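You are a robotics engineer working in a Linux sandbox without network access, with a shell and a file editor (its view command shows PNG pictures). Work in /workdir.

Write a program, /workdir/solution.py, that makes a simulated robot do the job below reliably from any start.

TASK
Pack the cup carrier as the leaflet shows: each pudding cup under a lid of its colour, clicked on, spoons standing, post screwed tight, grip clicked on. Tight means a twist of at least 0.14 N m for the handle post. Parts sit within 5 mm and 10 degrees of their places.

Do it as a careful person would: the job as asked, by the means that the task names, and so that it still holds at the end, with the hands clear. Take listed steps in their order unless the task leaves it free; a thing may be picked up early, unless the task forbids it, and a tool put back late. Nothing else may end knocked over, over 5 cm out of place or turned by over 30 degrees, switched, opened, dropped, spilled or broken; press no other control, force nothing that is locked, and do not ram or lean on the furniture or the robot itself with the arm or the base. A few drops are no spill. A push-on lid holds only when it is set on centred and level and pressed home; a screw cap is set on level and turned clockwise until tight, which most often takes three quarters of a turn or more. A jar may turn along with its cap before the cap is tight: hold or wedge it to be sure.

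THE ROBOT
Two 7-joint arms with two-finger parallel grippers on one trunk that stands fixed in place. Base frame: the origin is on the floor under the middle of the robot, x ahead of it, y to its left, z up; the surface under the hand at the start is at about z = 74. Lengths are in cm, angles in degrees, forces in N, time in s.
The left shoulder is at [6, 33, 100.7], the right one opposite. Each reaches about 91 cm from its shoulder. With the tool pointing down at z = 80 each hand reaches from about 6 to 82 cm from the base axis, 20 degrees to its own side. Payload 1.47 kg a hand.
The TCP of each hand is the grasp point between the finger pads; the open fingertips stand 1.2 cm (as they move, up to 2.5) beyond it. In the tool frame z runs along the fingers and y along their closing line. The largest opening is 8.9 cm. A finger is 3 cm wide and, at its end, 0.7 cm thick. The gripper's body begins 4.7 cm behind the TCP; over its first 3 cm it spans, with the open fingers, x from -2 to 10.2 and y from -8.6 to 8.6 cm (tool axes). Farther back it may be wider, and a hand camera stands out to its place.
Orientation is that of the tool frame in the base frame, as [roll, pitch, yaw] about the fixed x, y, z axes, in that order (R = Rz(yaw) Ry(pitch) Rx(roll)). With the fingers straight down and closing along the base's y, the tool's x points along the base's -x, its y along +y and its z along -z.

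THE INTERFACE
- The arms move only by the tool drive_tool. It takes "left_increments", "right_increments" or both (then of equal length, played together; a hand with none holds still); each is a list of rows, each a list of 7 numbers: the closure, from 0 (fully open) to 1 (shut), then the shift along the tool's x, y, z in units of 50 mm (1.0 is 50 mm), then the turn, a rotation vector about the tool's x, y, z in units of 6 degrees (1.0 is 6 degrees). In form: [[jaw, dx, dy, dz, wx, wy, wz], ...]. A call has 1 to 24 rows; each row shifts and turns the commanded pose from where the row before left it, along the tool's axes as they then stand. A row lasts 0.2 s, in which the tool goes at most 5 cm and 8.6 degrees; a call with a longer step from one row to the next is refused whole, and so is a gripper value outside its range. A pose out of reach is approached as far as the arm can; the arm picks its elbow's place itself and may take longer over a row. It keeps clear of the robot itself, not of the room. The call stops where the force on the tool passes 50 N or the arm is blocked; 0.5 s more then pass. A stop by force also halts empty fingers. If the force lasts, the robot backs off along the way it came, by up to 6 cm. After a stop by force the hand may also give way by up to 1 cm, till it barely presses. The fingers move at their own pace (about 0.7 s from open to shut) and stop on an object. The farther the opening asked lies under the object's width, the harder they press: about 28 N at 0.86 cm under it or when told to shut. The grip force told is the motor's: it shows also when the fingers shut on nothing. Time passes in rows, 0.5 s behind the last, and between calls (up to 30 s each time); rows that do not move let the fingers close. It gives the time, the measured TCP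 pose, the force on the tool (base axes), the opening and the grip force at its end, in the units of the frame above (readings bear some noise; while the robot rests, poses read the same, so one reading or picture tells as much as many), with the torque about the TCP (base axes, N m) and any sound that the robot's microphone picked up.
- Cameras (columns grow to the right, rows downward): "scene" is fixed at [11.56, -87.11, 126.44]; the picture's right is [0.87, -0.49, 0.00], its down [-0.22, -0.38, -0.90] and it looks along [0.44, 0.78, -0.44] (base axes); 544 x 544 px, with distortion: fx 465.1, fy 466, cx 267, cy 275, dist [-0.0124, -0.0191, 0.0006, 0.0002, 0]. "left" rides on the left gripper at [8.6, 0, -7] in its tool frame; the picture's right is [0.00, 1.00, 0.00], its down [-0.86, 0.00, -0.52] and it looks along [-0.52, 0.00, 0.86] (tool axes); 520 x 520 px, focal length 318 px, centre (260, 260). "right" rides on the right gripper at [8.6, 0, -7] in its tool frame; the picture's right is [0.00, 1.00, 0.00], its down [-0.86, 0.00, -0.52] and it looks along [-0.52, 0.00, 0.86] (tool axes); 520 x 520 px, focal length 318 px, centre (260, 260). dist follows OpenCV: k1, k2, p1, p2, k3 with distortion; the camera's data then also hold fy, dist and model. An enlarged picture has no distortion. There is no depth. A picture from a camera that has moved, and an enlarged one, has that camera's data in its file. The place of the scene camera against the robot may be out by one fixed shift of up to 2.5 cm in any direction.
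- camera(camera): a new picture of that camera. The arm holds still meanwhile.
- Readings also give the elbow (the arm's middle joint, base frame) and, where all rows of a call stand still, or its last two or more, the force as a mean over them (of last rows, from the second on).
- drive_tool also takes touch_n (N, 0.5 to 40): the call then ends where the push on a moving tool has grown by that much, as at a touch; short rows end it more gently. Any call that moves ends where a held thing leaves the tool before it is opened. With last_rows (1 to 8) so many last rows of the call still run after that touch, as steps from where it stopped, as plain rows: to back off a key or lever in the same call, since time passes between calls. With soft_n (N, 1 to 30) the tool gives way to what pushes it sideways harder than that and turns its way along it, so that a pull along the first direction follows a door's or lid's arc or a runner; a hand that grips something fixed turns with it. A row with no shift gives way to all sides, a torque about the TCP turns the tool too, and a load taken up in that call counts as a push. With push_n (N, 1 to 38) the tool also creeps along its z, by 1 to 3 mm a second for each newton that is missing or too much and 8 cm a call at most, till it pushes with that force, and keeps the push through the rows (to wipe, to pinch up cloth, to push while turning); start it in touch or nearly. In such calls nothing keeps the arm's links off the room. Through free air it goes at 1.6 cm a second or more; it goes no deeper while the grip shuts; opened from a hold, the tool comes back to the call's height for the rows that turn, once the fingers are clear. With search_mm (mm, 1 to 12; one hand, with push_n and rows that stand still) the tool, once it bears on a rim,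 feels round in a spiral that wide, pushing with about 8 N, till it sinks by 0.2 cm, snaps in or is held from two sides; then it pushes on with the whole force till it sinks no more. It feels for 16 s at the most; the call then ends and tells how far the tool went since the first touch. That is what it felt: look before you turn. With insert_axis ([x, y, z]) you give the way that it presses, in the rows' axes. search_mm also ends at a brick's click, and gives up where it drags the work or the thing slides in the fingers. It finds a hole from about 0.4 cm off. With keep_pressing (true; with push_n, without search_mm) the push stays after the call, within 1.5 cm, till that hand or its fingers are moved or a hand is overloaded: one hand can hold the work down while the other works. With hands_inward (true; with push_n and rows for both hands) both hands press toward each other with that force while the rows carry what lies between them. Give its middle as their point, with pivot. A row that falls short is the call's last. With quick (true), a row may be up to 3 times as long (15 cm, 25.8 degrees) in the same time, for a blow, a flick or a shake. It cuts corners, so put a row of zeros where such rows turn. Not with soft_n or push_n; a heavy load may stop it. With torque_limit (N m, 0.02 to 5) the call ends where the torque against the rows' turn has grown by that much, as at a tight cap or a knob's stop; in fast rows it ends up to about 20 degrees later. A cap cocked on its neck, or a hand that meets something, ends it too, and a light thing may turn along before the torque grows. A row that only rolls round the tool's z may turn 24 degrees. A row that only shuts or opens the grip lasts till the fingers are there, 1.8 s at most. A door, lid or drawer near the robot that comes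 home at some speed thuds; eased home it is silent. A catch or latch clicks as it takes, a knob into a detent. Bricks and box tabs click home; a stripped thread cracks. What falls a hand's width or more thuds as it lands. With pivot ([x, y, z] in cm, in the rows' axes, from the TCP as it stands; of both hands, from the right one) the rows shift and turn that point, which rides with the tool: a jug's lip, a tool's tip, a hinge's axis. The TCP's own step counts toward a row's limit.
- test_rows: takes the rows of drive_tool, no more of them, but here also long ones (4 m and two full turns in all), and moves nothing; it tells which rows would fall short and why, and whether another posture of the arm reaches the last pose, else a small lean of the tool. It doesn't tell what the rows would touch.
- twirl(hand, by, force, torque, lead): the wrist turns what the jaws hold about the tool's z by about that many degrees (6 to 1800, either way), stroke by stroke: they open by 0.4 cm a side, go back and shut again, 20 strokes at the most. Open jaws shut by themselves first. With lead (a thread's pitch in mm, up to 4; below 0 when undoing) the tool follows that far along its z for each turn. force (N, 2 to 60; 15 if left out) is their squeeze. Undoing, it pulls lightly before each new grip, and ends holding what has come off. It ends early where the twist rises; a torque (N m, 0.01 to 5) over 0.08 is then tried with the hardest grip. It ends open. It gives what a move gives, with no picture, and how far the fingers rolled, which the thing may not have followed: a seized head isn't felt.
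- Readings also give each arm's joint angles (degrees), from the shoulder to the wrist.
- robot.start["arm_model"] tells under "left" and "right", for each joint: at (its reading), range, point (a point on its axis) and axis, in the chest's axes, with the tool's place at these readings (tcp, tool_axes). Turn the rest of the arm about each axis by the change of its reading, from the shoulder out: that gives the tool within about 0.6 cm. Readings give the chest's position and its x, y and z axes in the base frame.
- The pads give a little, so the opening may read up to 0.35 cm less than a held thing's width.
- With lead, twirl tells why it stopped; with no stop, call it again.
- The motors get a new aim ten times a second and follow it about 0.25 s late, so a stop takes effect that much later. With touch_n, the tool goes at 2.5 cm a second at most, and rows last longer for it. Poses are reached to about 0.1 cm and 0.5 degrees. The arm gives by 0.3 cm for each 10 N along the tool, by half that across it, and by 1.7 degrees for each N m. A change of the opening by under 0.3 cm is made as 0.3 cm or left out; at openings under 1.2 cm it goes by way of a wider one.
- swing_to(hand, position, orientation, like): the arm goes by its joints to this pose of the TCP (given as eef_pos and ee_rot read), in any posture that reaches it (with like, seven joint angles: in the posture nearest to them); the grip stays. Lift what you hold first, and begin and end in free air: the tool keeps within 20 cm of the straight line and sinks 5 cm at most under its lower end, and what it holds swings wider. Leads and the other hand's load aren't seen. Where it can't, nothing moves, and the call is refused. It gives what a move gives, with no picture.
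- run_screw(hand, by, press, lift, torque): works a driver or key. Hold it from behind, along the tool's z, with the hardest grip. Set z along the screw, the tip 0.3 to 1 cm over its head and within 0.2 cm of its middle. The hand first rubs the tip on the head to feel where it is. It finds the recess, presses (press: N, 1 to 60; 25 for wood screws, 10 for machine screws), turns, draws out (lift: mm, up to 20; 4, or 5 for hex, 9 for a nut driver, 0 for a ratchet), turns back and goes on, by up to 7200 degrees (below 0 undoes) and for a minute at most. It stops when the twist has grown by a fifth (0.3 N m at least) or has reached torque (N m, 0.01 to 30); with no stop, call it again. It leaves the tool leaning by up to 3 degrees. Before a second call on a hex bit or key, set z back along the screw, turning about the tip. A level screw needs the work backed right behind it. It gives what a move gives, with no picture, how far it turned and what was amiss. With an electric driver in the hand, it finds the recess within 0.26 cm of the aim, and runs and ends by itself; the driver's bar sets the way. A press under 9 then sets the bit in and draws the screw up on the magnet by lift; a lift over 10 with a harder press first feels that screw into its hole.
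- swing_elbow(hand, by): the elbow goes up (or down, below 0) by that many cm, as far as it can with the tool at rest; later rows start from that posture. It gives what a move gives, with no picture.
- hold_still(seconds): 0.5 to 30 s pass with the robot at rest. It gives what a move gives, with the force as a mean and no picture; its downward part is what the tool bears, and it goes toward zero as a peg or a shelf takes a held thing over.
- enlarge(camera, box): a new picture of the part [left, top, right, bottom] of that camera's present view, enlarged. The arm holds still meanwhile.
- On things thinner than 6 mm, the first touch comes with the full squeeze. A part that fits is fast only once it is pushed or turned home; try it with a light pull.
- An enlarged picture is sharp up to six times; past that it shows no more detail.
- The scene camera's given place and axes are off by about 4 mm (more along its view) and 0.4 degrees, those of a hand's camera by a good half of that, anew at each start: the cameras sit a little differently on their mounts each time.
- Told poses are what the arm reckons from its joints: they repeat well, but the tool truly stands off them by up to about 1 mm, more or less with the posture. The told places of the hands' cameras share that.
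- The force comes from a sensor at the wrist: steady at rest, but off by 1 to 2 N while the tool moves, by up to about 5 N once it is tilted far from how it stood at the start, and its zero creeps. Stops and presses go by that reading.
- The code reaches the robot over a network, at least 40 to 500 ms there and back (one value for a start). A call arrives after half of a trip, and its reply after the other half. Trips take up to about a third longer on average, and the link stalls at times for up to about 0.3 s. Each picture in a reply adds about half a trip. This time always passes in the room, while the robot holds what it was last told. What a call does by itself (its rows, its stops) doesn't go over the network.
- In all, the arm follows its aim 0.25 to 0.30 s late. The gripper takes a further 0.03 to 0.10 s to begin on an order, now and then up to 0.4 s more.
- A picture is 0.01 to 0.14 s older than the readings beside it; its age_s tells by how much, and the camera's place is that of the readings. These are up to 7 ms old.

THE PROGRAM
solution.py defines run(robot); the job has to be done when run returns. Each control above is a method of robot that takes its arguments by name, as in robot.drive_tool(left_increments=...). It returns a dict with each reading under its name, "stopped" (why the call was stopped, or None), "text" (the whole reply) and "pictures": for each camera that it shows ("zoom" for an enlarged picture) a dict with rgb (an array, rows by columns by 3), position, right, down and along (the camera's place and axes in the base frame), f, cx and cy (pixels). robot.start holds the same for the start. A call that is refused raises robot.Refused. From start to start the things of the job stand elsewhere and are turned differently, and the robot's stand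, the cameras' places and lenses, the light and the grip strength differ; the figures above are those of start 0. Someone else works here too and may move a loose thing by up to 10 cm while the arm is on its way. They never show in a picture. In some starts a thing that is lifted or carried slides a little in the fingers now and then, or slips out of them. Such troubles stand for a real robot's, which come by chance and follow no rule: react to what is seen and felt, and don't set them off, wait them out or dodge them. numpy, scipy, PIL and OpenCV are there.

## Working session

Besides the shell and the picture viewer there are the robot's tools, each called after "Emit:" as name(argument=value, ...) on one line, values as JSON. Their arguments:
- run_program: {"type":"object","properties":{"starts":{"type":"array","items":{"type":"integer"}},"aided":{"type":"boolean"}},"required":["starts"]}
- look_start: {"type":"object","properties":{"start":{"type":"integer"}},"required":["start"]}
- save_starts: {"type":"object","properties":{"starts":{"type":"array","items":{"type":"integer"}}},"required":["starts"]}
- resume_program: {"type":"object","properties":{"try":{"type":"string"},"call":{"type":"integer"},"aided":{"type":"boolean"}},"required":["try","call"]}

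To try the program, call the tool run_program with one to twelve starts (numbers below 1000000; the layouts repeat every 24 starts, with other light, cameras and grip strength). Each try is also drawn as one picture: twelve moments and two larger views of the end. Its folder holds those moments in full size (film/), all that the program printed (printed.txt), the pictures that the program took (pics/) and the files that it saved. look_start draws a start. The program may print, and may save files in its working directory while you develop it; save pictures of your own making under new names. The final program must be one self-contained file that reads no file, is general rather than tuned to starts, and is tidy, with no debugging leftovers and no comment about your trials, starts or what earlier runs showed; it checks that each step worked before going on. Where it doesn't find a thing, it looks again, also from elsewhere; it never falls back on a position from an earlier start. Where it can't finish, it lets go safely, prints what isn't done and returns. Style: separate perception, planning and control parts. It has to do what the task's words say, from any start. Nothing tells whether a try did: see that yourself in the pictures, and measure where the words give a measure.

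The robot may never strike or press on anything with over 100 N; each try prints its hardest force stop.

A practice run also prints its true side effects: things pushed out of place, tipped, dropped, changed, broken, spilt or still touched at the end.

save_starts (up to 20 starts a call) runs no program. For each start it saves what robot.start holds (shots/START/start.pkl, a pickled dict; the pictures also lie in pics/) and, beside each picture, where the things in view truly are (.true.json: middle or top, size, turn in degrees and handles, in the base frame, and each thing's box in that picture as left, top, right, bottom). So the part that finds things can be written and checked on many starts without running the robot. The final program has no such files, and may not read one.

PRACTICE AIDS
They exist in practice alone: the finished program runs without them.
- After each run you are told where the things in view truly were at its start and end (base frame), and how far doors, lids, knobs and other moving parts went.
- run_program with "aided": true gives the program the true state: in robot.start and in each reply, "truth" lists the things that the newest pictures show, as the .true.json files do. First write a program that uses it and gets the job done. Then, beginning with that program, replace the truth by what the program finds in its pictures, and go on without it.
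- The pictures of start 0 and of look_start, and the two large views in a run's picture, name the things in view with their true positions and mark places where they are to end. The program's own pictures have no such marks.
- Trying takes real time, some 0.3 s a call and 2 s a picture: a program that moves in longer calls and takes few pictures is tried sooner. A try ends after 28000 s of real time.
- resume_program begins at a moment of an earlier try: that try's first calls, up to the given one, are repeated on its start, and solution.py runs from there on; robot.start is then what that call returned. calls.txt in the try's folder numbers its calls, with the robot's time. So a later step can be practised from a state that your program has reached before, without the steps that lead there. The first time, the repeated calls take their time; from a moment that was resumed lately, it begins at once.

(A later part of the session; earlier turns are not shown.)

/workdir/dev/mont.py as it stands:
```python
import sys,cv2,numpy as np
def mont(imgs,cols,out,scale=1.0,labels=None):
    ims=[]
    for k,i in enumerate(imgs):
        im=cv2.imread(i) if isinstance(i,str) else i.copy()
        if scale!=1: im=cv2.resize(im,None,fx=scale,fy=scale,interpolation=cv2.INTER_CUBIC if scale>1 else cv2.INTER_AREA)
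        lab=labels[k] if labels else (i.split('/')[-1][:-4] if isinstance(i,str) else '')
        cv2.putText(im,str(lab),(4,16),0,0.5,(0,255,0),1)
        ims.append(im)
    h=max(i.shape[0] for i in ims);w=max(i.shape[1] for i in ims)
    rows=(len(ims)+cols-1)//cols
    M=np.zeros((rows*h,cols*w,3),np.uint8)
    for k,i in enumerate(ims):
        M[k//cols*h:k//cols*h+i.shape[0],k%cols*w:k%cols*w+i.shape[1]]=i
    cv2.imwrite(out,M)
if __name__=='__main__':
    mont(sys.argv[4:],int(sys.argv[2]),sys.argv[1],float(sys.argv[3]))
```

View /workdir/view/s0.png

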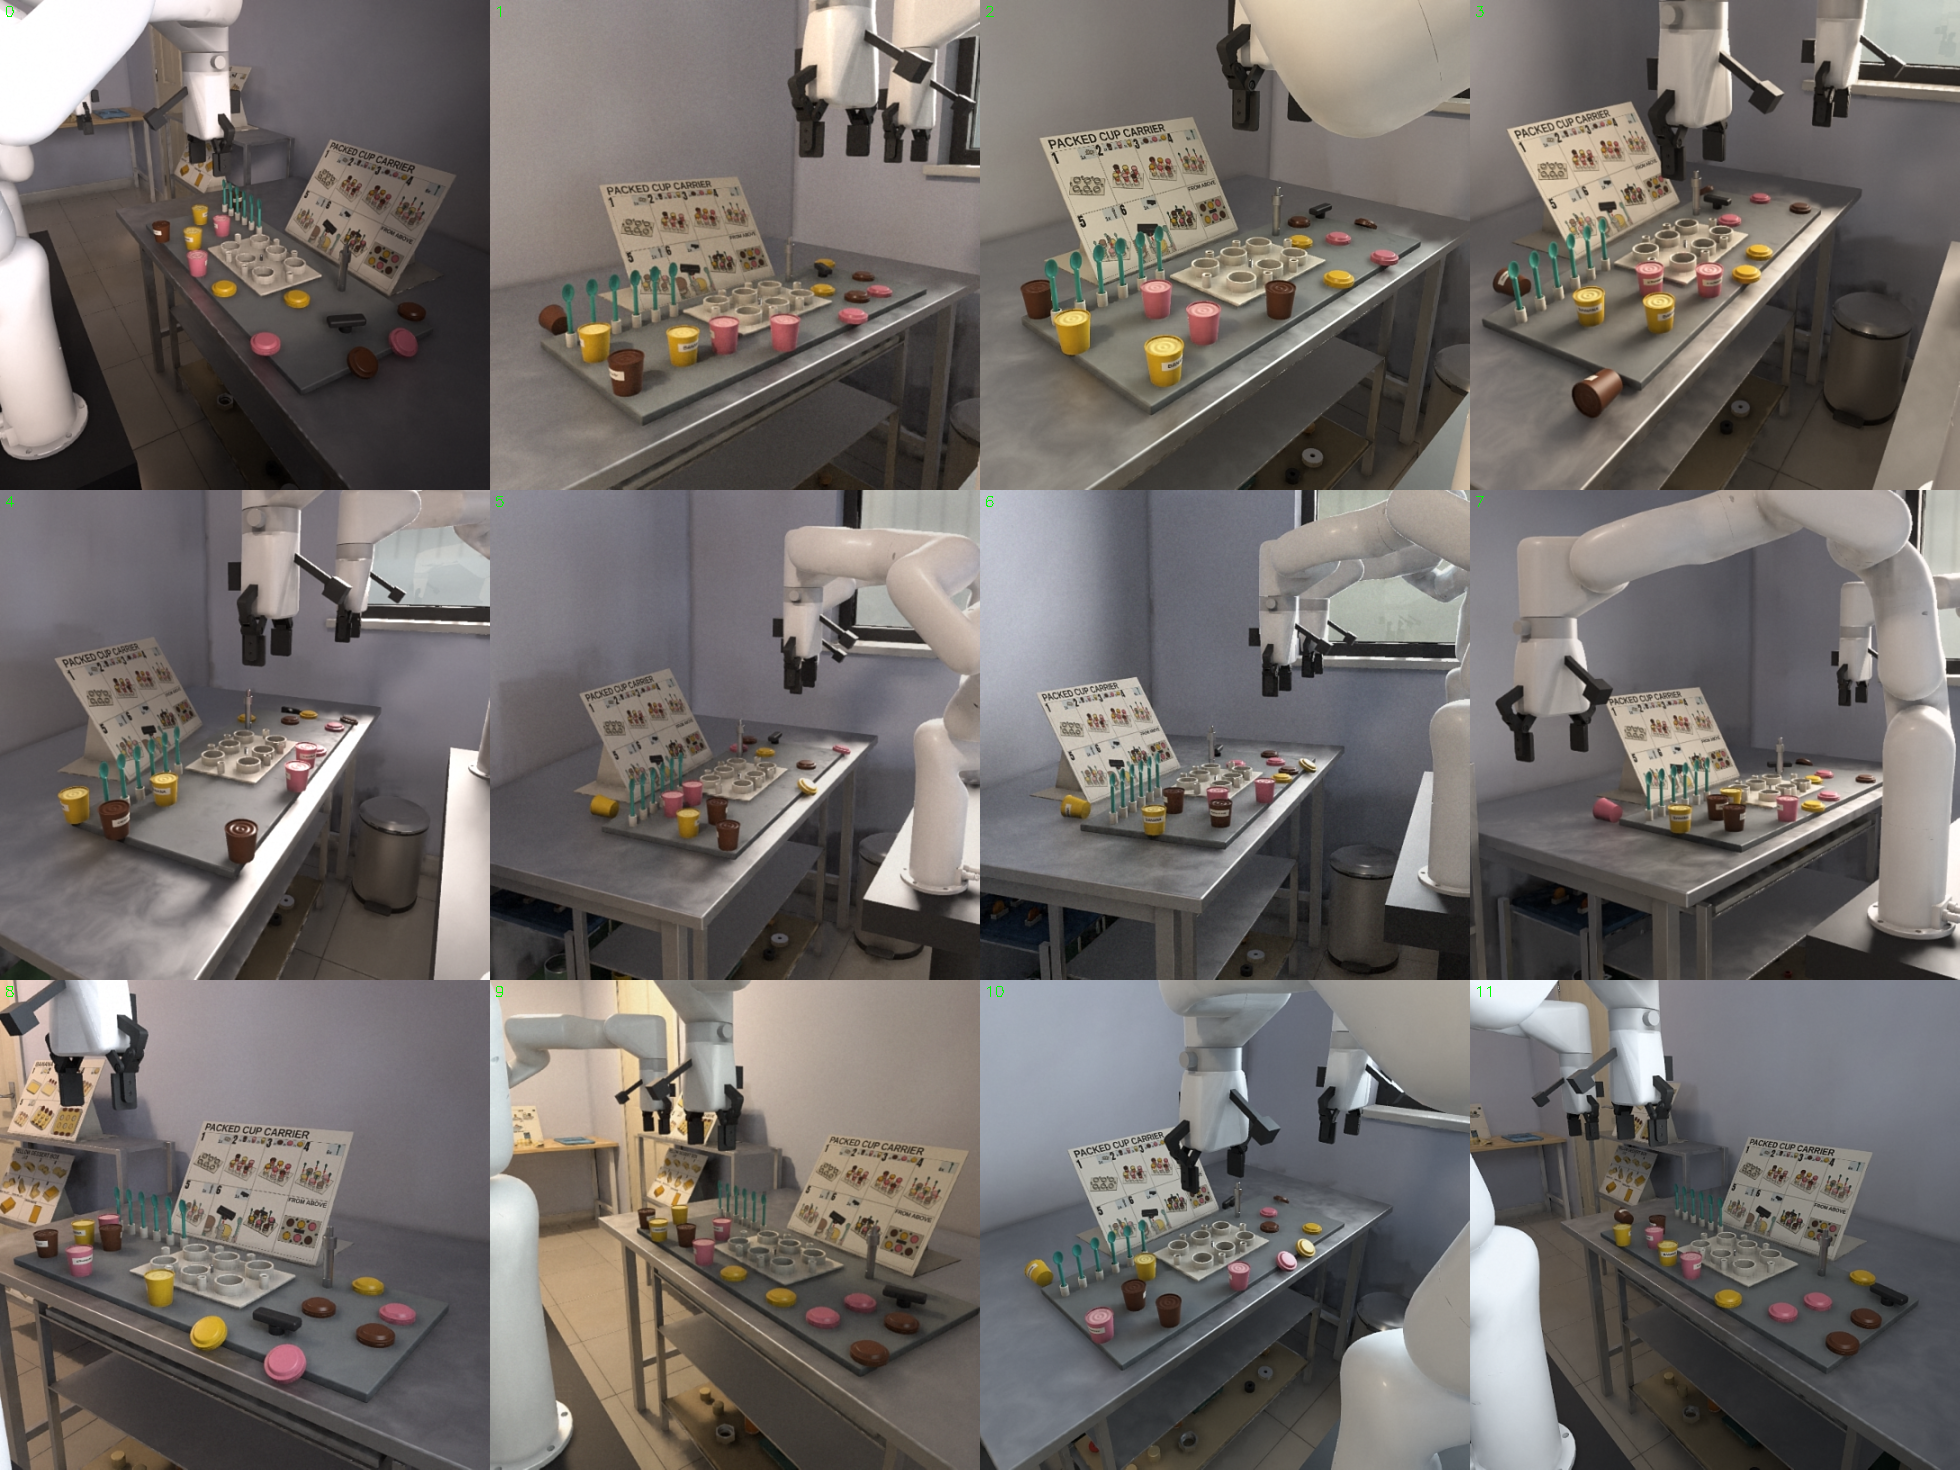

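View /workdir/view/s1.png

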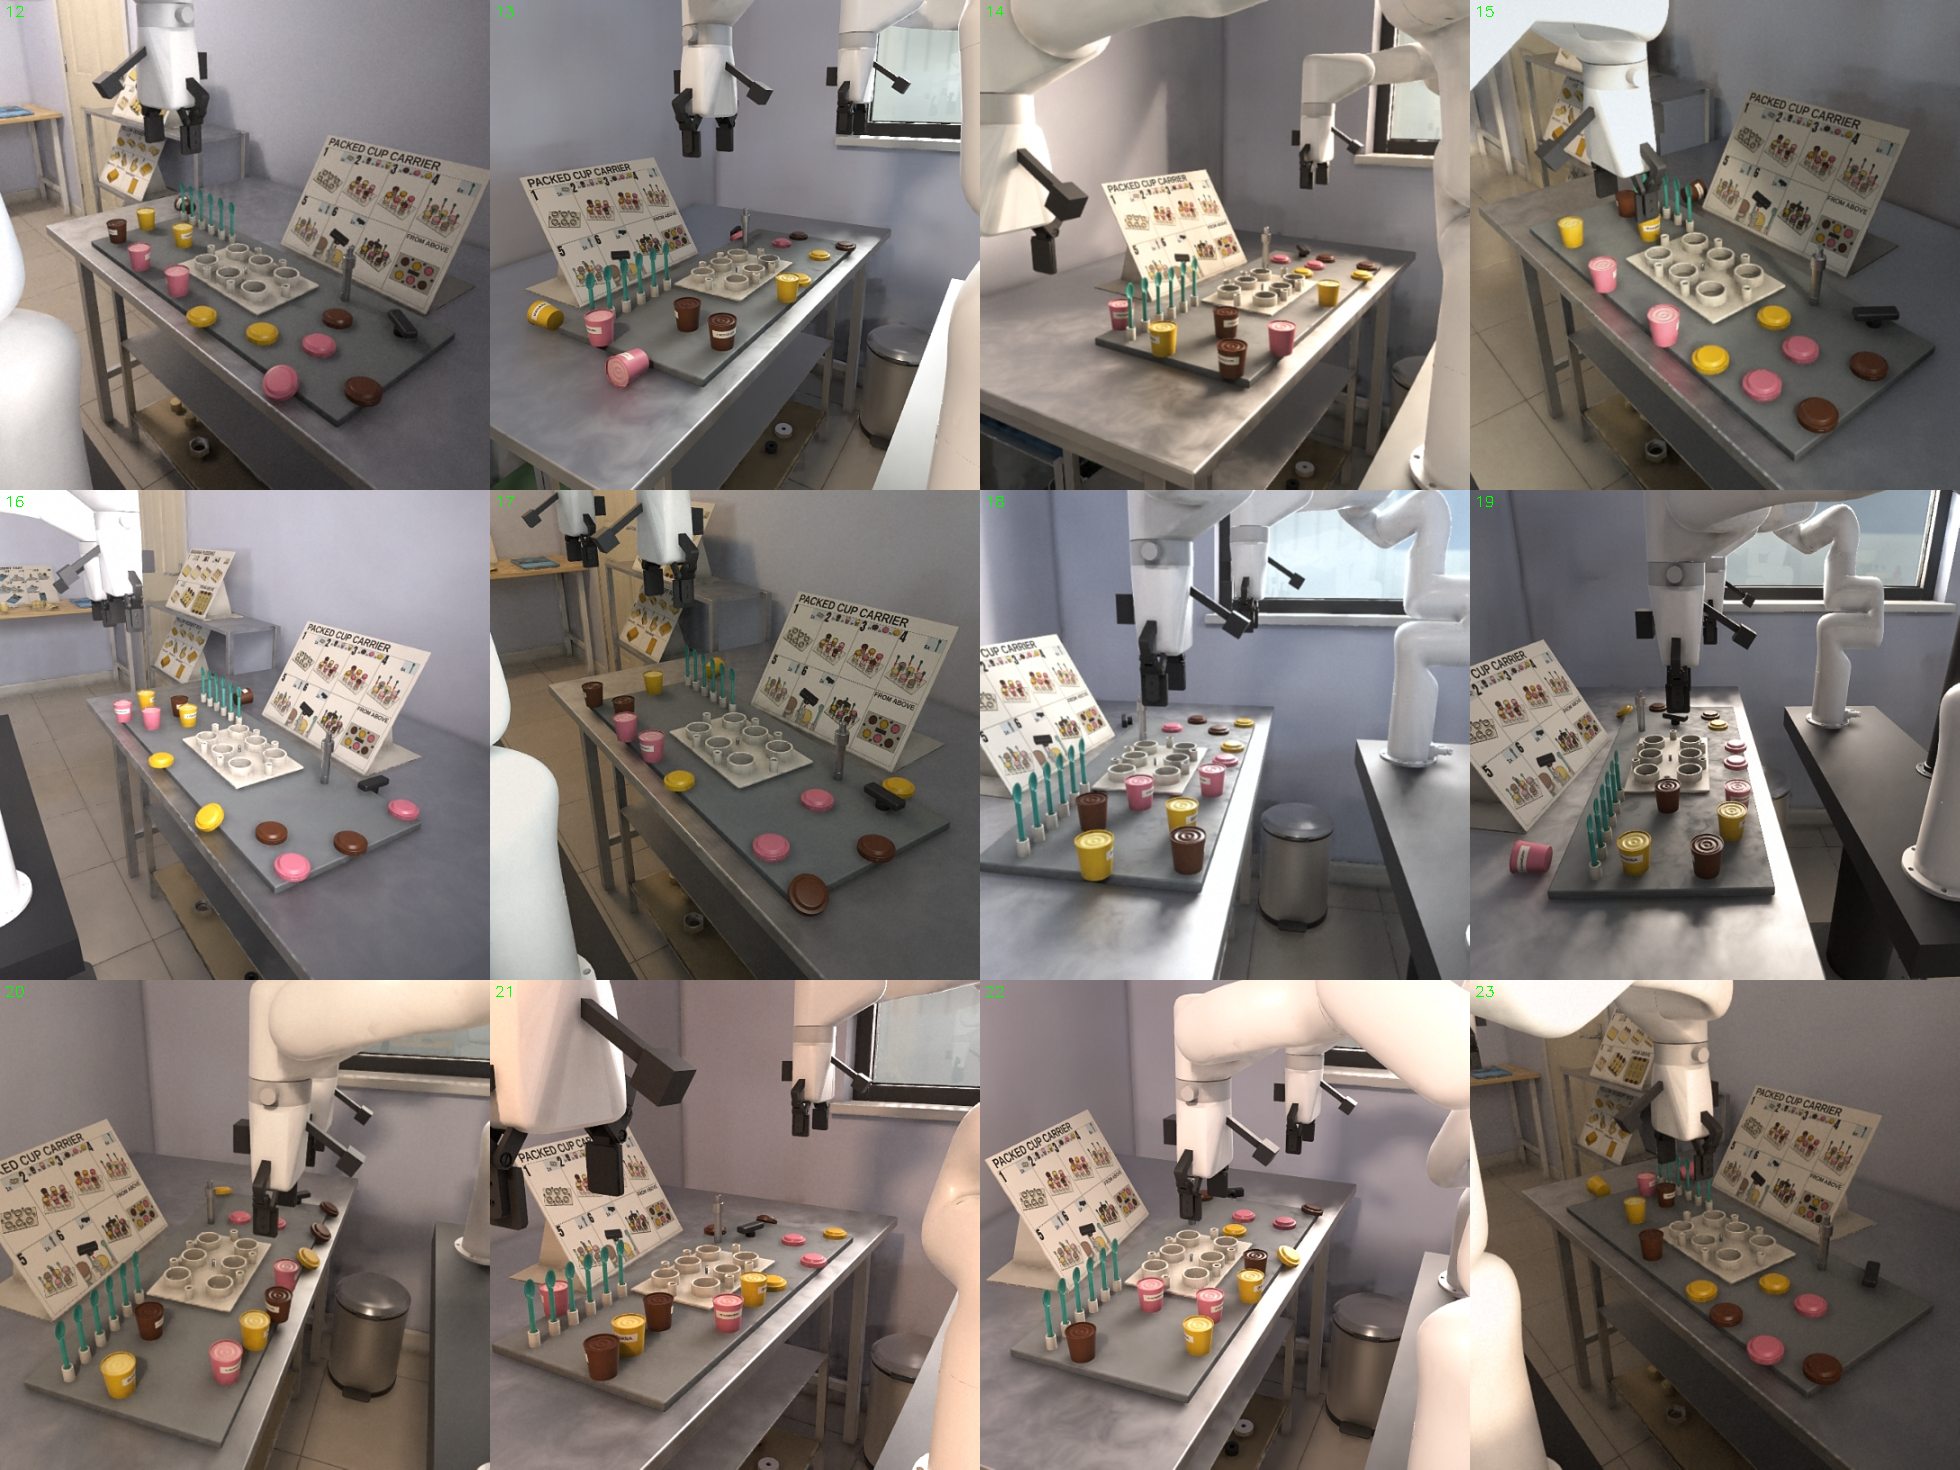

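```bash
cd /workdir; python3 - <<'E'
import json
for i in range(24):
    seen={}
    for c in ('scene','left','right'):
        for t in json.load(open(f'shots/{i}/pics/000_{c}.true.json'))['things']:
            seen[(t['name'],tuple(t['centre']))]=t
    print('---',i)
    for kind in ('pudding','lid','spoon'):
        print('  ',kind,' | '.join(f"{t['name'][0]} {t['centre'][0]:.1f},{t['centre'][1]:.1f},{t['centre'][2]:.1f}"+(f" T{t['tilt']} y{t['yaw']}" if t['tilt'] else '') for k,t in sorted(seen.items()) if kind in t['name']))
E
```

```text
--- 0
   pudding b 44.0,18.1,78.1 | b 74.9,30.6,78.1 | p 45.0,-4.3,78.1 | p 60.7,13.2,78.1 | y 49.9,9.4,78.1 | y 58.9,24.3,78.1
   lid b 56.6,-48.6,76.1 T32 y-178.0 | b 76.3,-42.4,76.4 | p 44.4,-35.7,76.4 | y 58.5,-26.5,76.4
   spoon t 70.0,7.5,81.1 | t 70.0,11.8,81.1 | t 70.0,16.1,81.1 | t 70.0,20.4,81.1 | t 70.0,24.7,81.1 | t 70.0,29.0,81.1
--- 1
   pudding b 55.5,34.8,78.1 | b 86.3,31.8,76.2 T84 y82.0 | p 50.0,7.8,78.1 | p 56.1,16.0,78.1 | y 57.3,23.6,78.1 | y 68.0,33.1,78.1
   lid b 55.4,-23.1,76.4 | b 63.5,-38.9,76.4 | p 54.0,-30.2,76.4 | y 63.5,-21.5,76.4
   spoon t 75.0,12.5,81.1 | t 75.0,16.8,81.1 | t 75.0,21.1,81.1 | t 75.0,25.4,81.1 | t 75.0,29.7,81.1 | t 75.0,34.0,81.1
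--- 2
   pudding b 46.2,12.3,78.1 | b 75.0,39.2,78.1 | p 49.9,26.2,78.1 | p 61.0,25.9,78.1 | y 46.6,36.8,78.1 | y 61.8,40.9,78.1
   lid b 58.0,-38.7,76.1 T30 y-155.0 | b 70.5,-28.1,76.4 | p 44.3,-21.1,76.4 | y 62.3,-16.6,76.4
   spoon t 70.0,17.5,81.1 | t 70.0,21.8,81.1 | t 70.0,26.1,81.1 | t 70.0,30.4,81.1 | t 70.0,34.7,81.1 | t 70.0,39.0,81.1
--- 3
   pudding b 51.9,36.6,76.2 T84 y12.0 | b 85.2,21.7,76.2 T84 y-91.0 | p 52.5,5.3,78.1 | p 62.0,10.3,78.1 | y 54.0,19.0,78.1 | y 65.1,23.0,78.1
   lid b 53.0,-43.9,76.4 | b 82.2,-44.7,76.1 T30 y-24.0 | p 65.2,-45.6,76.4 | y 49.3,-3.7,76.4
   spoon t 75.0,7.5,81.1 | t 75.0,11.8,81.1 | t 75.0,16.1,81.1 | t 75.0,20.4,81.1 | t 75.0,24.7,81.1 | t 75.0,29.0,81.1
--- 4
   pudding b 44.2,23.1,78.1 | b 65.6,26.9,78.1 | p 44.4,-2.6,78.1 | p 46.3,-14.0,78.1 | y 64.9,14.1,78.1 | y 75.4,26.2,78.1
   lid b 44.9,-52.1,76.2 T14 y156.0 | b 60.9,-43.7,76.4 | p 47.1,-43.2,76.4 | y 73.7,-39.7,76.4
   spoon t 70.0,2.5,81.1 | t 70.0,6.8,81.1 | t 70.0,11.1,81.1 | t 70.0,15.4,81.1 | t 70.0,19.7,81.1 | t 70.0,24.0,81.1
--- 5
   pudding b 46.2,39.9,78.1 | b 54.0,29.2,78.1 | p 64.5,21.3,78.1 | p 65.2,29.6,78.1 | y 56.6,37.8,78.1 | y 80.9,34.0,76.3 T84 y88.0
   lid b 48.9,-17.2,76.4 | b 74.1,-33.8,76.4 | p 44.3,-37.1,76.1 T14 y174.0 | y 64.0,-23.4,76.4
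   spoon t 70.0,17.5,81.1 | t 70.0,21.8,81.1 | t 70.0,26.1,81.1 | t 70.0,30.4,81.1 | t 70.0,34.7,81.1 | t 70.0,39.0,81.1
--- 6
   pudding b 53.1,22.4,78.1 | b 66.3,17.2,78.1 | p 49.6,2.2,78.1 | p 57.2,13.5,78.1 | y 64.3,31.1,78.1 | y 87.3,24.2,76.3 T84 y101.0
   lid b 51.2,-25.8,76.4 | b 62.0,-44.1,76.4 | p 57.5,-34.9,76.4 | y 50.8,-17.0,76.4
   spoon t 75.0,7.5,81.1 | t 75.0,11.8,81.1 | t 75.0,16.1,81.1 | t 75.0,20.4,81.1 | t 75.0,24.7,81.1 | t 75.0,29.0,81.1
--- 7
   pudding b 50.7,13.8,78.1 | b 58.5,9.0,78.1 | p 45.4,0.7,78.1 | p 80.8,20.8,76.2 T84 y87.0 | y 59.5,21.0,78.1 | y 59.8,1.8,78.1
   lid b 47.2,-46.7,76.4 | b 73.0,-58.6,76.1 T32 y108.0 | p 59.5,-45.4,76.4 | y 58.5,-36.5,76.4
   spoon t 70.0,-2.5,81.1 | t 70.0,1.8,81.1 | t 70.0,6.1,81.1 | t 70.0,10.4,81.1 | t 70.0,14.7,81.1 | t 70.0,19.0,81.1
--- 8
   pudding b 54.0,27.5,78.1 | b 65.0,19.9,78.1 | p 51.9,13.2,78.1 | p 70.2,26.9,78.1 | y 51.9,-8.6,78.1 | y 63.5,27.5,78.1
   lid b 62.0,-43.0,76.4 | b 65.2,-31.7,76.4 | p 47.7,-36.3,76.1 T30 y84.0 | y 78.3,-34.4,76.4
   spoon t 75.0,7.5,81.1 | t 75.0,11.8,81.1 | t 75.0,16.1,81.1 | t 75.0,20.4,81.1 | t 75.0,24.7,81.1 | t 75.0,29.0,81.1
--- 9
   pudding b 51.3,30.5,78.1 | b 53.3,11.2,78.1 | p 50.9,-1.3,78.1 | p 63.5,10.5,78.1 | y 49.6,19.3,78.1 | y 60.8,28.8,78.1
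   lid b 52.0,-46.6,76.4 | b 63.5,-43.9,76.4 | p 54.0,-35.2,76.4 | y 53.1,-25.4,76.4
   spoon t 75.0,7.5,81.1 | t 75.0,11.8,81.1 | t 75.0,16.1,81.1 | t 75.0,20.4,81.1 | t 75.0,24.7,81.1 | t 75.0,29.0,81.1
--- 10
   pudding b 51.4,23.6,78.1 | b 60.6,25.4,78.1 | p 49.8,4.7,78.1 | p 57.3,35.3,78.1 | y 68.0,17.1,78.1 | y 86.3,34.8,76.3 T84 y-100.0
   lid b 62.5,-23.3,76.4 | b 73.3,-44.1,76.0 T27 y-109.0 | p 47.8,-11.4,76.1 T31 y-112.0 | y 52.9,-31.1,76.4
   spoon t 75.0,12.5,81.1 | t 75.0,16.8,81.1 | t 75.0,21.1,81.1 | t 75.0,25.4,81.1 | t 75.0,29.7,81.1 | t 75.0,34.0,81.1
--- 11
   pudding b 59.9,37.5,76.3 T84 y0.0 | b 61.1,19.7,78.1 | p 51.8,-8.4,78.1 | p 55.0,11.9,78.1 | y 49.4,19.5,78.1 | y 51.7,0.9,78.1
   lid b 55.2,-46.3,76.4 | b 65.3,-44.9,76.4 | p 55.0,-33.2,76.4 | y 79.9,-35.6,76.4
   spoon t 75.0,7.5,81.1 | t 75.0,11.8,81.1 | t 75.0,16.1,81.1 | t 75.0,20.4,81.1 | t 75.0,24.7,81.1 | t 75.0,29.0,81.1
--- 12
   pudding b 49.0,37.5,78.1 | b 76.0,46.9,76.2 T84 y-5.0 | p 46.0,20.7,78.1 | p 46.2,5.9,78.1 | y 58.9,40.3,78.1 | y 60.3,24.8,78.1
   lid b 50.6,-36.9,76.4 | b 62.9,-21.9,76.4 | p 42.7,-27.4,76.0 T29 y-167.0 | y 44.1,-5.2,76.4
   spoon t 70.0,17.5,81.1 | t 70.0,21.8,81.1 | t 70.0,26.1,81.1 | t 70.0,30.4,81.1 | t 70.0,34.7,81.1 | t 70.0,39.0,81.1
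--- 13
   pudding b 46.4,11.9,78.1 | b 55.4,9.6,78.1 | p 55.0,25.9,76.2 T84 y1.0 | p 65.4,21.6,78.1 | y 44.9,-11.5,78.1 | y 80.7,21.2,76.2 T84 y-93.0
   lid b 45.1,-51.9,76.4 | b 60.6,-54.6,76.4 | p 77.1,-45.9,76.2 T32 y179.0 | y 46.3,-21.2,76.4
   spoon t 70.0,-2.5,81.1 | t 70.0,1.8,81.1 | t 70.0,6.1,81.1 | t 70.0,10.4,81.1 | t 70.0,14.7,81.1 | t 70.0,19.0,81.1
--- 14
   pudding b 42.1,26.2,78.1 | b 50.8,13.1,78.1 | p 38.7,14.4,78.1 | p 70.5,20.1,78.1 | y 40.2,-13.8,78.1 | y 56.4,25.5,78.1
   lid b 41.0,-47.0,76.4 | b 53.5,-48.9,76.4 | p 64.2,-41.1,76.4 | y 53.5,-31.5,76.4
   spoon t 65.0,2.5,81.1 | t 65.0,6.8,81.1 | t 65.0,11.1,81.1 | t 65.0,15.4,81.1 | t 65.0,19.7,81.1 | t 65.0,24.0,81.1
--- 15
   pudding b 69.0,28.3,78.1 | b 87.5,27.3,76.2 T84 y-55.0 | p 49.2,-14.1,78.1 | p 49.5,5.2,78.1 | y 52.7,23.8,78.1 | y 66.6,15.7,78.1
   lid b 55.3,-40.7,76.4 | b 68.6,-39.3,76.4 | p 53.5,-31.9,76.4 | p 63.5,-30.2,76.4 | y 51.3,-23.0,76.4 | y 66.2,-21.8,76.4
   spoon t 75.0,12.5,81.1 | t 75.0,16.8,81.1 | t 75.0,21.1,81.1 | t 75.0,29.7,81.1
--- 16
   pudding b 59.1,17.3,78.1 | b 81.5,19.8,76.2 T84 y-93.0 | p 44.0,21.6,78.1 | p 49.0,12.8,78.1 | y 52.6,26.6,78.1 | y 58.2,9.7,78.1
   lid b 50.1,-42.3,76.4 | b 60.1,-51.3,76.4 | p 75.8,-49.0,76.4 | y 42.9,-32.5,76.2 T32 y-114.0
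   spoon t 70.0,2.5,81.1 | t 70.0,6.8,81.1 | t 70.0,11.1,81.1 | t 70.0,15.4,81.1 | t 70.0,19.7,81.1 | t 70.0,24.0,81.1
--- 17
   pudding b 39.4,39.9,78.1 | b 42.2,27.6,78.1 | p 38.8,18.8,78.1 | p 39.7,7.9,78.1 | y 55.2,39.3,78.1 | y 76.2,44.5,76.2 T84 y152.0
   lid b 40.6,-38.2,76.0 T28 y135.0 | b 55.3,-36.5,76.4 | p 42.2,-27.7,76.4 | y 71.3,-26.9,76.4
   spoon t 65.0,17.5,81.1 | t 65.0,21.8,81.1 | t 65.0,26.1,81.1 | t 65.0,30.4,81.1 | t 65.0,34.7,81.1 | t 65.0,39.0,81.1
--- 18
   pudding b 46.0,23.4,78.1 | b 63.5,14.2,78.1 | p 47.1,-2.2,78.1 | p 58.5,5.5,78.1 | y 49.0,14.0,78.1 | y 57.9,26.7,78.1
   lid b 52.1,-41.5,76.4 | b 59.7,-51.0,76.4 | p 47.0,-18.7,76.4 | y 46.3,-49.6,76.4
   spoon t 70.0,2.5,81.1 | t 70.0,6.8,81.1 | t 70.0,11.1,81.1 | t 70.0,15.4,81.1 | t 70.0,19.7,81.1 | t 70.0,24.0,81.1
--- 19
   pudding b 43.4,33.0,78.1 | b 50.4,15.4,78.1 | p 37.3,16.0,78.1 | p 70.8,30.3,76.3 T84 y-104.0 | y 39.0,24.0,78.1 | y 54.3,32.0,78.1
   lid b 41.0,-33.0,76.4 | b 57.1,-40.4,76.4 | p 36.0,-2.1,76.4 | y 67.3,-37.9,76.1 T31 y-66.0
   spoon t 60.0,12.5,81.1 | t 60.0,16.8,81.1 | t 60.0,21.1,81.1 | t 60.0,25.4,81.1 | t 60.0,29.7,81.1 | t 60.0,34.0,81.1
--- 20
   pudding b 43.8,8.2,78.1 | b 63.3,20.1,78.1 | p 45.0,-1.7,78.1 | p 47.3,25.2,78.1 | y 45.5,16.5,78.1 | y 61.2,33.1,78.1
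   lid b 42.8,-26.8,76.1 T31 y-113.0 | b 43.3,-40.8,76.0 T28 y-99.0 | p 54.5,-26.8,76.4 | y 74.7,-42.5,76.2 T15 y174.0
   spoon t 70.0,12.5,81.1 | t 70.0,16.8,81.1 | t 70.0,21.1,81.1 | t 70.0,25.4,81.1 | t 70.0,29.7,81.1 | t 70.0,34.0,81.1
--- 21
   pudding b 55.2,35.2,78.1 | b 56.9,19.2,78.1 | p 46.7,14.1,78.1 | p 75.6,23.6,78.1 | y 47.5,3.2,78.1 | y 56.0,28.1,78.1
   lid b 67.2,-43.7,76.1 T31 y74.0 | b 74.4,-29.2,76.4 | p 54.4,-31.3,76.4 | y 47.7,-5.1,76.4
   spoon t 70.0,12.5,81.1 | t 70.0,16.8,81.1 | t 70.0,21.1,81.1 | t 70.0,25.4,81.1 | t 70.0,29.7,81.1 | t 70.0,34.0,81.1
--- 22
   pudding b 46.9,-18.0,78.1 | b 63.8,19.1,78.1 | p 49.0,0.5,78.1 | p 60.7,0.9,78.1 | y 44.8,-9.2,78.1 | y 47.0,10.1,78.1
   lid b 45.1,-56.3,76.3 T13 y15.0 | b 74.6,-55.0,76.4 | p 49.0,-45.2,76.4 | y 58.5,-36.5,76.4
   spoon t 70.0,-2.5,81.1 | t 70.0,1.8,81.1 | t 70.0,6.1,81.1 | t 70.0,10.4,81.1 | t 70.0,14.7,81.1 | t 70.0,19.0,81.1
--- 23
   pudding b 47.0,2.0,78.1 | b 63.8,21.9,78.1 | p 64.0,31.5,78.1 | p 80.3,36.0,76.3 T84 y84.0 | y 53.2,18.9,78.1 | y 55.0,41.4,76.2 T84 y178.0
   lid b 45.6,-23.1,76.4 | b 48.1,-41.6,76.4 | p 44.6,-33.5,76.4 | y 58.5,-21.5,76.4
   spoon t 70.0,12.5,81.1 | t 70.0,16.8,81.1 | t 70.0,21.1,81.1 | t 70.0,25.4,81.1 | t 70.0,29.7,81.1 | t 70.0,34.0,81.1
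```

```bash
cd /workdir; cat > dev/base.py <<'E'
import numpy as np, time, os, sys
from scipy.spatial.transform import Rotation as Rot
def R_of(rpy): return Rot.from_euler('xyz',rpy,degrees=True).as_matrix()
def Rz(a): return Rot.from_euler('z',a,degrees=True).as_matrix()
def Ry(a): return Rot.from_euler('y',a,degrees=True).as_matrix()
def Rx(a): return Rot.from_euler('x',a,degrees=True).as_matrix()
DOWN=R_of([180,0,180])
class Arm:
    def __init__(s,robot,hand):
        s.robot=robot; s.hand=hand; s.jaw=0.0; s.upd(robot.start); s.p=s.mp.copy(); s.R=s.mR.copy()
    def upd(s,r):
        s.last=r; h=s.hand
        s.mp=np.array(r[h+'_eef_pos'],float); s.mR=R_of(r[h+'_ee_rot'])
        s.F=np.array(r[h+'_contact_force']); s.T=np.array(r[h+'_torque']); s.w=r[h+'_grip_width']; s.ff=r[h+'_finger_force']
    def rows(s,p,R,jaw,step=4.5,turn=8.0,n=None):
        p0,R0=s.mp,s.mR
        rv=Rot.from_matrix(R0.T@R).as_rotvec(degrees=True)
        n=n or max(1,int(np.ceil(max(np.linalg.norm(p-p0)/step,np.linalg.norm(rv)/turn))))
        out=[];Rc=R0
        for i in range(n):
            d=Rc.T@((p-p0)/n)
            out.append([float(jaw)]+list(map(float,d/5))+list(map(float,rv/n/6)))
            Rc=Rc@Rot.from_rotvec(rv/n,degrees=True).as_matrix()
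        return out
    def drive(s,rows,**k):
        for i in range(0,len(rows),24):
            r=s.robot.drive_tool(**{s.hand+'_increments':rows[i:i+24]},**k); s.upd(r)
            if r['stopped']: break
        return r
    def go(s,p,R=None,jaw=None,step=4.5,turn=8.0,n=None,**k):
        if jaw is not None: s.jaw=jaw
        p=np.array(p,float); R=s.mR if R is None else R
        r=s.drive(s.rows(p,R,s.jaw,step,turn,n),**k)
        print(s.hand,'go',p.round(2),'->',s.mp,'F',s.F,'T',s.T,'w',s.w,s.ff,r['stopped'],'t',r['clock'])
        return r
    def grip(s,jaw):
        s.jaw=jaw; r=s.drive([[jaw,0,0,0,0,0,0]]); print(s.hand,'grip',jaw,s.w,s.ff,s.F); return r
    def cam(s): return s.robot.camera(camera=s.hand)['pictures'][s.hand]
    def zoom(s,box): return s.robot.enlarge(camera=s.hand,box=box)['pictures']['zoom']
E
cat > dev/e1.py <<'E'
def run(robot):
    print(os.getcwd(),os.listdir('.'),os.path.exists('/workdir/dev'))
    R=Arm(robot,'right');L=Arm(robot,'left')
    r=R.go([62,-12,100],Ry(-35)@DOWN)
    print(r['text']); print(r.keys(), r['pictures'].keys())
    R.cam()
    R.zoom([130,130,390,390])
    R.go([62,-12,104],Ry(-55)@DOWN)
    R.cam()
    R.go([60,-10,100],Ry(20)@DOWN)
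    R.cam()
    R.go([62,-30,95],DOWN)
    R.cam()
    L.go([58,20,100],DOWN)
    L.cam()
    r=robot.camera(camera='scene')
    print(r['text'])
    robot.enlarge(camera='scene',box=[310,150,510,350])
    robot.enlarge(camera='scene',box=[330,270,430,370])
    robot.enlarge(camera='scene',box=[260,240,360,340])
    robot.enlarge(camera='scene',box=[200,185,300,285])
E
cat dev/base.py dev/e1.py > solution.py
```

```text
(no output)
```

Emit:
run_program(starts=[0], aided=true)

```text
start 0: the program ran to its end; ended at 16 s after 16 calls; force stops 0; side effects: none; picture: runs/003_start0/film.png
truly, at the start (base frame, cm): yellow pudding cup middle [49.9, 9.4, 78.1], turned -87.0 degrees; teal sundae spoon middle [70.0, 29.0, 81.1], turned -90.0 degrees; pink pudding cup middle [60.7, 13.2, 78.1], turned -120.0 degrees; teal sundae spoon middle [70.0, 24.7, 81.1], turned -90.0 degrees; brown pudding cup middle [44.0, 18.1, 78.1], turned -85.0 degrees; teal sundae spoon middle [70.0, 20.4, 81.1], turned -90.0 degrees; brown pudding cup middle [74.9, 30.6, 78.1], turned 15.0 degrees; teal sundae spoon middle [70.0, 16.1, 81.1], turned -90.0 degrees; yellow pudding cup middle [58.9, 24.3, 78.1], turned 56.0 degrees; teal sundae spoon middle [70.0, 11.8, 81.1], turned -90.0 degrees; pink pudding cup middle [45.0, -4.3, 78.1], turned 88.0 degrees; teal sundae spoon middle [70.0, 7.5, 81.1], turned -90.0 degrees; yellow cup lid middle [58.5, -26.5, 76.4], turned -90.0 degrees; pink cup lid middle [44.4, -35.7, 76.4], turned -67.0 degrees; brown cup lid middle [76.3, -42.4, 76.4], turned 27.0 degrees; brown cup lid middle [56.6, -48.6, 76.1], turned -178.0 degrees
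truly, at the end (base frame, cm): yellow pudding cup middle [49.9, 9.4, 78.1], turned -87.0 degrees; teal sundae spoon middle [70.0, 29.0, 81.1], turned -90.0 degrees; pink pudding cup middle [60.7, 13.2, 78.1], turned -120.0 degrees; teal sundae spoon middle [70.0, 24.7, 81.1], turned -90.0 degrees; brown pudding cup middle [44.0, 18.1, 78.1], turned -85.0 degrees; teal sundae spoon middle [70.0, 20.4, 81.1], turned -90.0 degrees; brown pudding cup middle [74.9, 30.6, 78.1], turned 15.0 degrees; teal sundae spoon middle [70.0, 16.1, 81.1], turned -90.0 degrees; yellow pudding cup middle [58.9, 24.3, 78.1], turned 56.0 degrees; teal sundae spoon middle [70.0, 11.8, 81.1], turned -90.0 degrees; pink pudding cup middle [45.0, -4.3, 78.1], turned 88.0 degrees; teal sundae spoon middle [70.0, 7.5, 81.1], turned -90.0 degrees; yellow cup lid middle [58.5, -26.5, 76.4], turned -90.0 degrees; pink cup lid middle [44.4, -35.7, 76.4], turned -67.0 degrees; brown cup lid middle [76.3, -42.4, 76.4], turned 27.0 degrees; brown cup lid middle [56.6, -48.6, 76.1], turned -178.0 degrees
/workdir/runs/003_start0 ['.link', 'solution.py', 'printed.txt', 'pics'] True
right go [ 62. -12. 100.] -> [ 61.99 -12.09  99.94] F [ 0.3 -0.3  0.1] T [0.   0.05 0.01] w 8.89 0.0 None t 2.1
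clock: 2.1
left_eef_pos: [35.07, 60.51, 101.25]
left_ee_rot: [180.0, 0.0, 180.0]
left_contact_force: [0.0, 0.1, 0.2]
left_torque: [-0.02, -0.01, -0.01]
left_grip_width: 8.89
left_finger_force: 0.1
left_joint angles: [-39.9, -14.8, -3.2, 124.8, -0.8, 70.0, 137.3]
left_elbow: [3.99, 31.72, 130.42]
right_eef_pos: [61.99, -12.09, 99.94]
right_ee_rot: [179.9, 35.1, 179.7]
right_contact_force: [0.3, -0.3, 0.1]
right_torque: [0.0, 0.05, 0.01]
right_grip_width: 8.89
right_finger_force: 0.0
right_joint angles: [84.6, 9.9, -63.8, 119.7, -11.5, 23.8, -146.7]
right_elbow: [11.4, -26.11, 129.21]
right joints allow a turn about the tool's z of: [360.0, -30.0]
chest position: [-0.01, 0.0, 100.69]
chest axes: [[1.0, 0.0001, 0.0], [-0.0001, 1.0, 0.0001], [0.0, -0.0001, 1.0]]
dict_keys(['stopped', 'text', 'clock', 'left_eef_pos', 'left_ee_rot', 'left_contact_force', 'left_torque', 'left_grip_width', 'left_finger_force', 'left_joint angles', 'left_elbow', 'right_eef_pos', 'right_ee_rot', 'right_contact_force', 'right_torque', 'right_grip_width', 'right_finger_force', 'right_joint angles', 'right_elbow', "right joints allow a turn about the tool's z of", 'chest position', 'chest axes', 'truth', 'pictures']) dict_keys([])
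right go [ 62. -12. 104.] -> [ 62.   -11.92 104.05] F [ 0.2 -0.5  0.3] T [0.04 0.06 0.06] w 8.89 0.1 None t 4.8
right go [ 60. -10. 100.] -> [ 59.92 -10.   100.  ] F [-0.2 -0.5  0.3] T [ 0.06 -0.06 -0.04] w 8.89 0.1 None t 7.8
right go [ 62. -30.  95.] -> [ 62.02 -29.89  95.1 ] F [0.1 0.1 0.2] T [-0.02  0.01 -0.01] w 8.89 0.0 None t 10.6
left go [ 58.  20. 100.] -> [57.96 19.99 99.97] F [ 0.  -0.3  0. ] T [ 0.02 -0.01  0.  ] w 8.89 0.0 None t 14.1
taken
```

```bash
cd /workdir; ls -la runs/003_start0 runs/003_start0/*/; cat runs/003_start0/calls.txt | cut -c1-200; ls runs; ls pics
```

```text
runs/003_start0:
total 748
drwxr-xr-x 4 agent agent   4096 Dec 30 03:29 .
drwxr-xr-x 3 agent agent   4096 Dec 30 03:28 ..
-rw-r--r-- 1 agent agent    281 Jan  1  1970 calls.txt
drwxr-xr-x 2 agent agent   4096 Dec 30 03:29 film
-rw-r--r-- 1 agent agent 737017 Jan  1  1970 film.png
drwxr-xr-x 2 agent agent   4096 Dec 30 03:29 pics
-rw-r--r-- 1 agent agent   1869 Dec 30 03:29 printed.txt
-rw-r--r-- 1 agent agent   2770 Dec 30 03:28 solution.py

runs/003_start0/film/:
total 2008
drwxr-xr-x 2 agent agent   4096 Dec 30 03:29 .
drwxr-xr-x 4 agent agent   4096 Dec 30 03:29 ..
-rw-r--r-- 1 agent agent 168383 Jan  1  1970 00_0s.png
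-rw-r--r-- 1 agent agent 168383 Jan  1  1970 01_0s.png
-rw-r--r-- 1 agent agent 169017 Jan  1  1970 02_8s.png
-rw-r--r-- 1 agent agent 169017 Jan  1  1970 03_8s.png
-rw-r--r-- 1 agent agent 169017 Jan  1  1970 04_8s.png
-rw-r--r-- 1 agent agent 161362 Jan  1  1970 05_14s.png
-rw-r--r-- 1 agent agent 161362 Jan  1  1970 06_14s.png
-rw-r--r-- 1 agent agent 168084 Jan  1  1970 07_14s.png
-rw-r--r-- 1 agent agent 168084 Jan  1  1970 08_14s.png
-rw-r--r-- 1 agent agent 168084 Jan  1  1970 09_14s.png
-rw-r--r-- 1 agent agent 167980 Jan  1  1970 10_16s.png
-rw-r--r-- 1 agent agent 167980 Jan  1  1970 11_16s.png

runs/003_start0/pics/:
total 5332
drwxr-xr-x 2 agent agent   4096 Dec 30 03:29 .
drwxr-xr-x 4 agent agent   4096 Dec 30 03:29 ..
-rw-r--r-- 1 agent agent    190 Jan  1  1970 000_left.json
-rw-r--r-- 1 agent agent 299871 Jan  1  1970 000_left.png
-rw-r--r-- 1 agent agent    195 Jan  1  1970 000_right.json
-rw-r--r-- 1 agent agent 402860 Jan  1  1970 000_right.png
-rw-r--r-- 1 agent agent    274 Jan  1  1970 000_scene.json
-rw-r--r-- 1 agent agent 366273 Jan  1  1970 000_scene.png
-rw-r--r-- 1 agent agent    193 Jan  1  1970 002_right.json
-rw-r--r-- 1 agent agent 406860 Jan  1  1970 002_right.png
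-rw-r--r-- 1 agent agent    194 Jan  1  1970 003_zoom.json
-rw-r--r-- 1 agent agent 423854 Jan  1  1970 003_zoom.png
-rw-r--r-- 1 agent agent    193 Jan  1  1970 005_right.json
-rw-r--r-- 1 agent agent 401317 Jan  1  1970 005_right.png
-rw-r--r-- 1 agent agent    191 Jan  1  1970 008_right.json
-rw-r--r-- 1 agent agent 411347 Jan  1  1970 008_right.png
-rw-r--r-- 1 agent agent    193 Jan  1  1970 010_right.json
-rw-r--r-- 1 agent agent 390781 Jan  1  1970 010_right.png
-rw-r--r-- 1 agent agent    194 Jan  1  1970 013_left.json
-rw-r--r-- 1 agent agent 328800 Jan  1  1970 013_left.png
-rw-r--r-- 1 agent agent    274 Jan  1  1970 014_scene.json
-rw-r--r-- 1 agent agent 366759 Jan  1  1970 014_scene.png
-rw-r--r-- 1 agent agent    197 Jan  1  1970 015_zoom.json
-rw-r--r-- 1 agent agent 415163 Jan  1  1970 015_zoom.png
-rw-r--r-- 1 agent agent    196 Jan  1  1970 016_zoom.json
-rw-r--r-- 1 agent agent 362362 Jan  1  1970 016_zoom.png
-rw-r--r-- 1 agent agent    195 Jan  1  1970 017_zoom.json
-rw-r--r-- 1 agent agent 397387 Jan  1  1970 017_zoom.png
-rw-r--r-- 1 agent agent    196 Jan  1  1970 018_zoom.json
-rw-r--r-- 1 agent agent 386383 Jan  1  1970 018_zoom.png
1 2.1 s drive_tool
2 2.3 s camera
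3 2.5 s enlarge
4 4.8 s drive_tool
5 4.9 s camera
6 7.8 s drive_tool
7 8.0 s camera
8 10.6 s drive_tool
9 10.7 s camera
10 14.1 s drive_tool
11 14.2 s camera
12 14.4 s camera
13 14.7 s enlarge
14 14.9 s enlarge
15 15.2 s enlarge
16 15.4 s enlarge
003_start0
```

View /workdir/runs/003_start0/film.png

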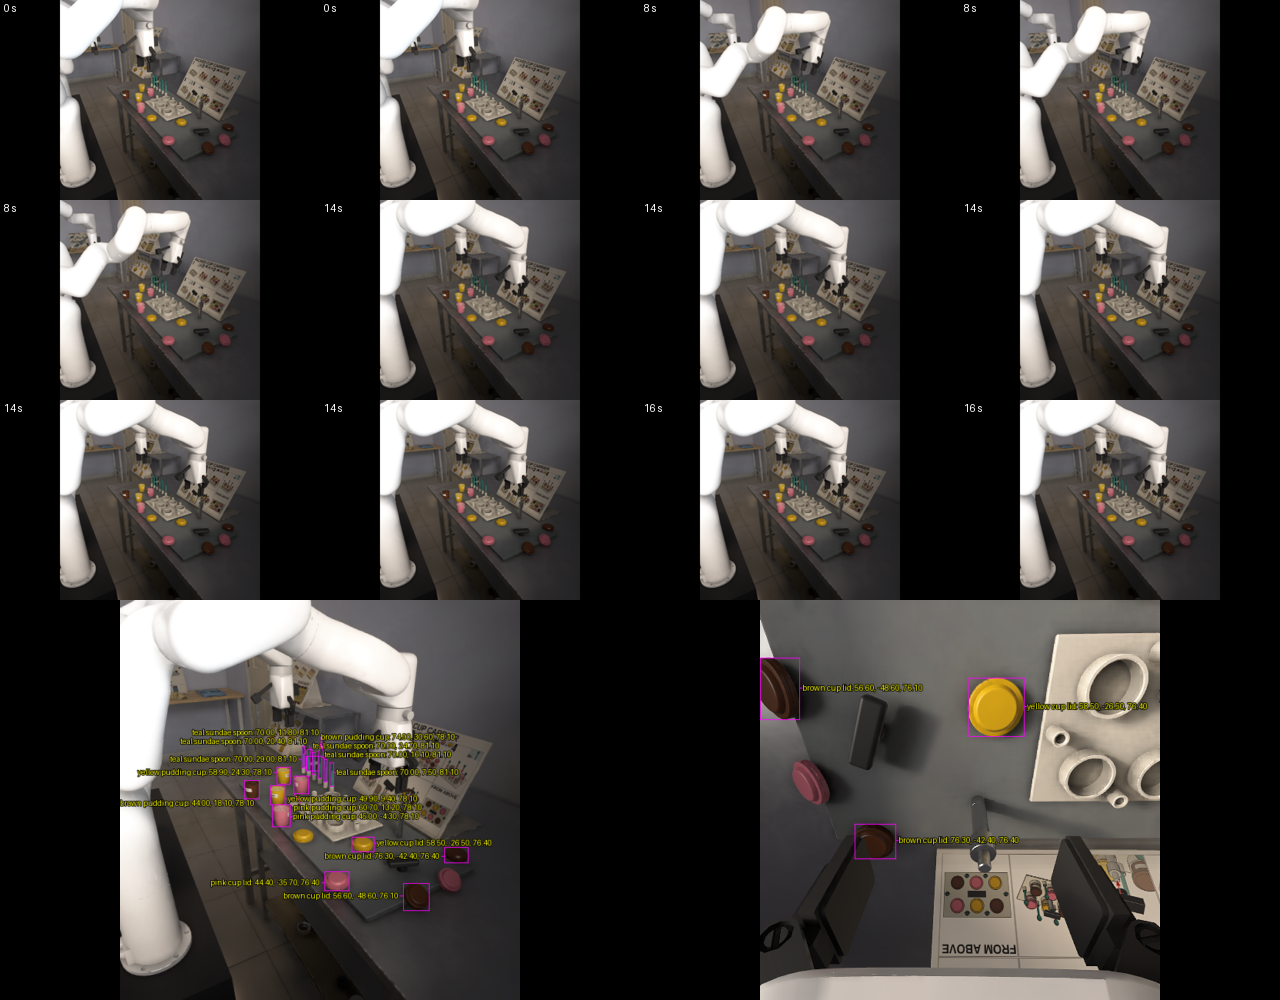

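```bash
cd /workdir; python3 - <<'E'
import sys; sys.path.insert(0,'dev')
from mont import *
d='runs/003_start0/pics/'
ims=[cv2.imread(d+n+'.png') for n in ['002_right','003_zoom','005_right']]
mont([cv2.rotate(i,cv2.ROTATE_180) for i in ims],3,'view/a.png',1.25)
mont([d+n+'.png' for n in ['008_right','010_right','013_left','016_zoom','017_zoom','018_zoom']],3,'view/b.png',1.2)
E
```

```text
(no output)
```

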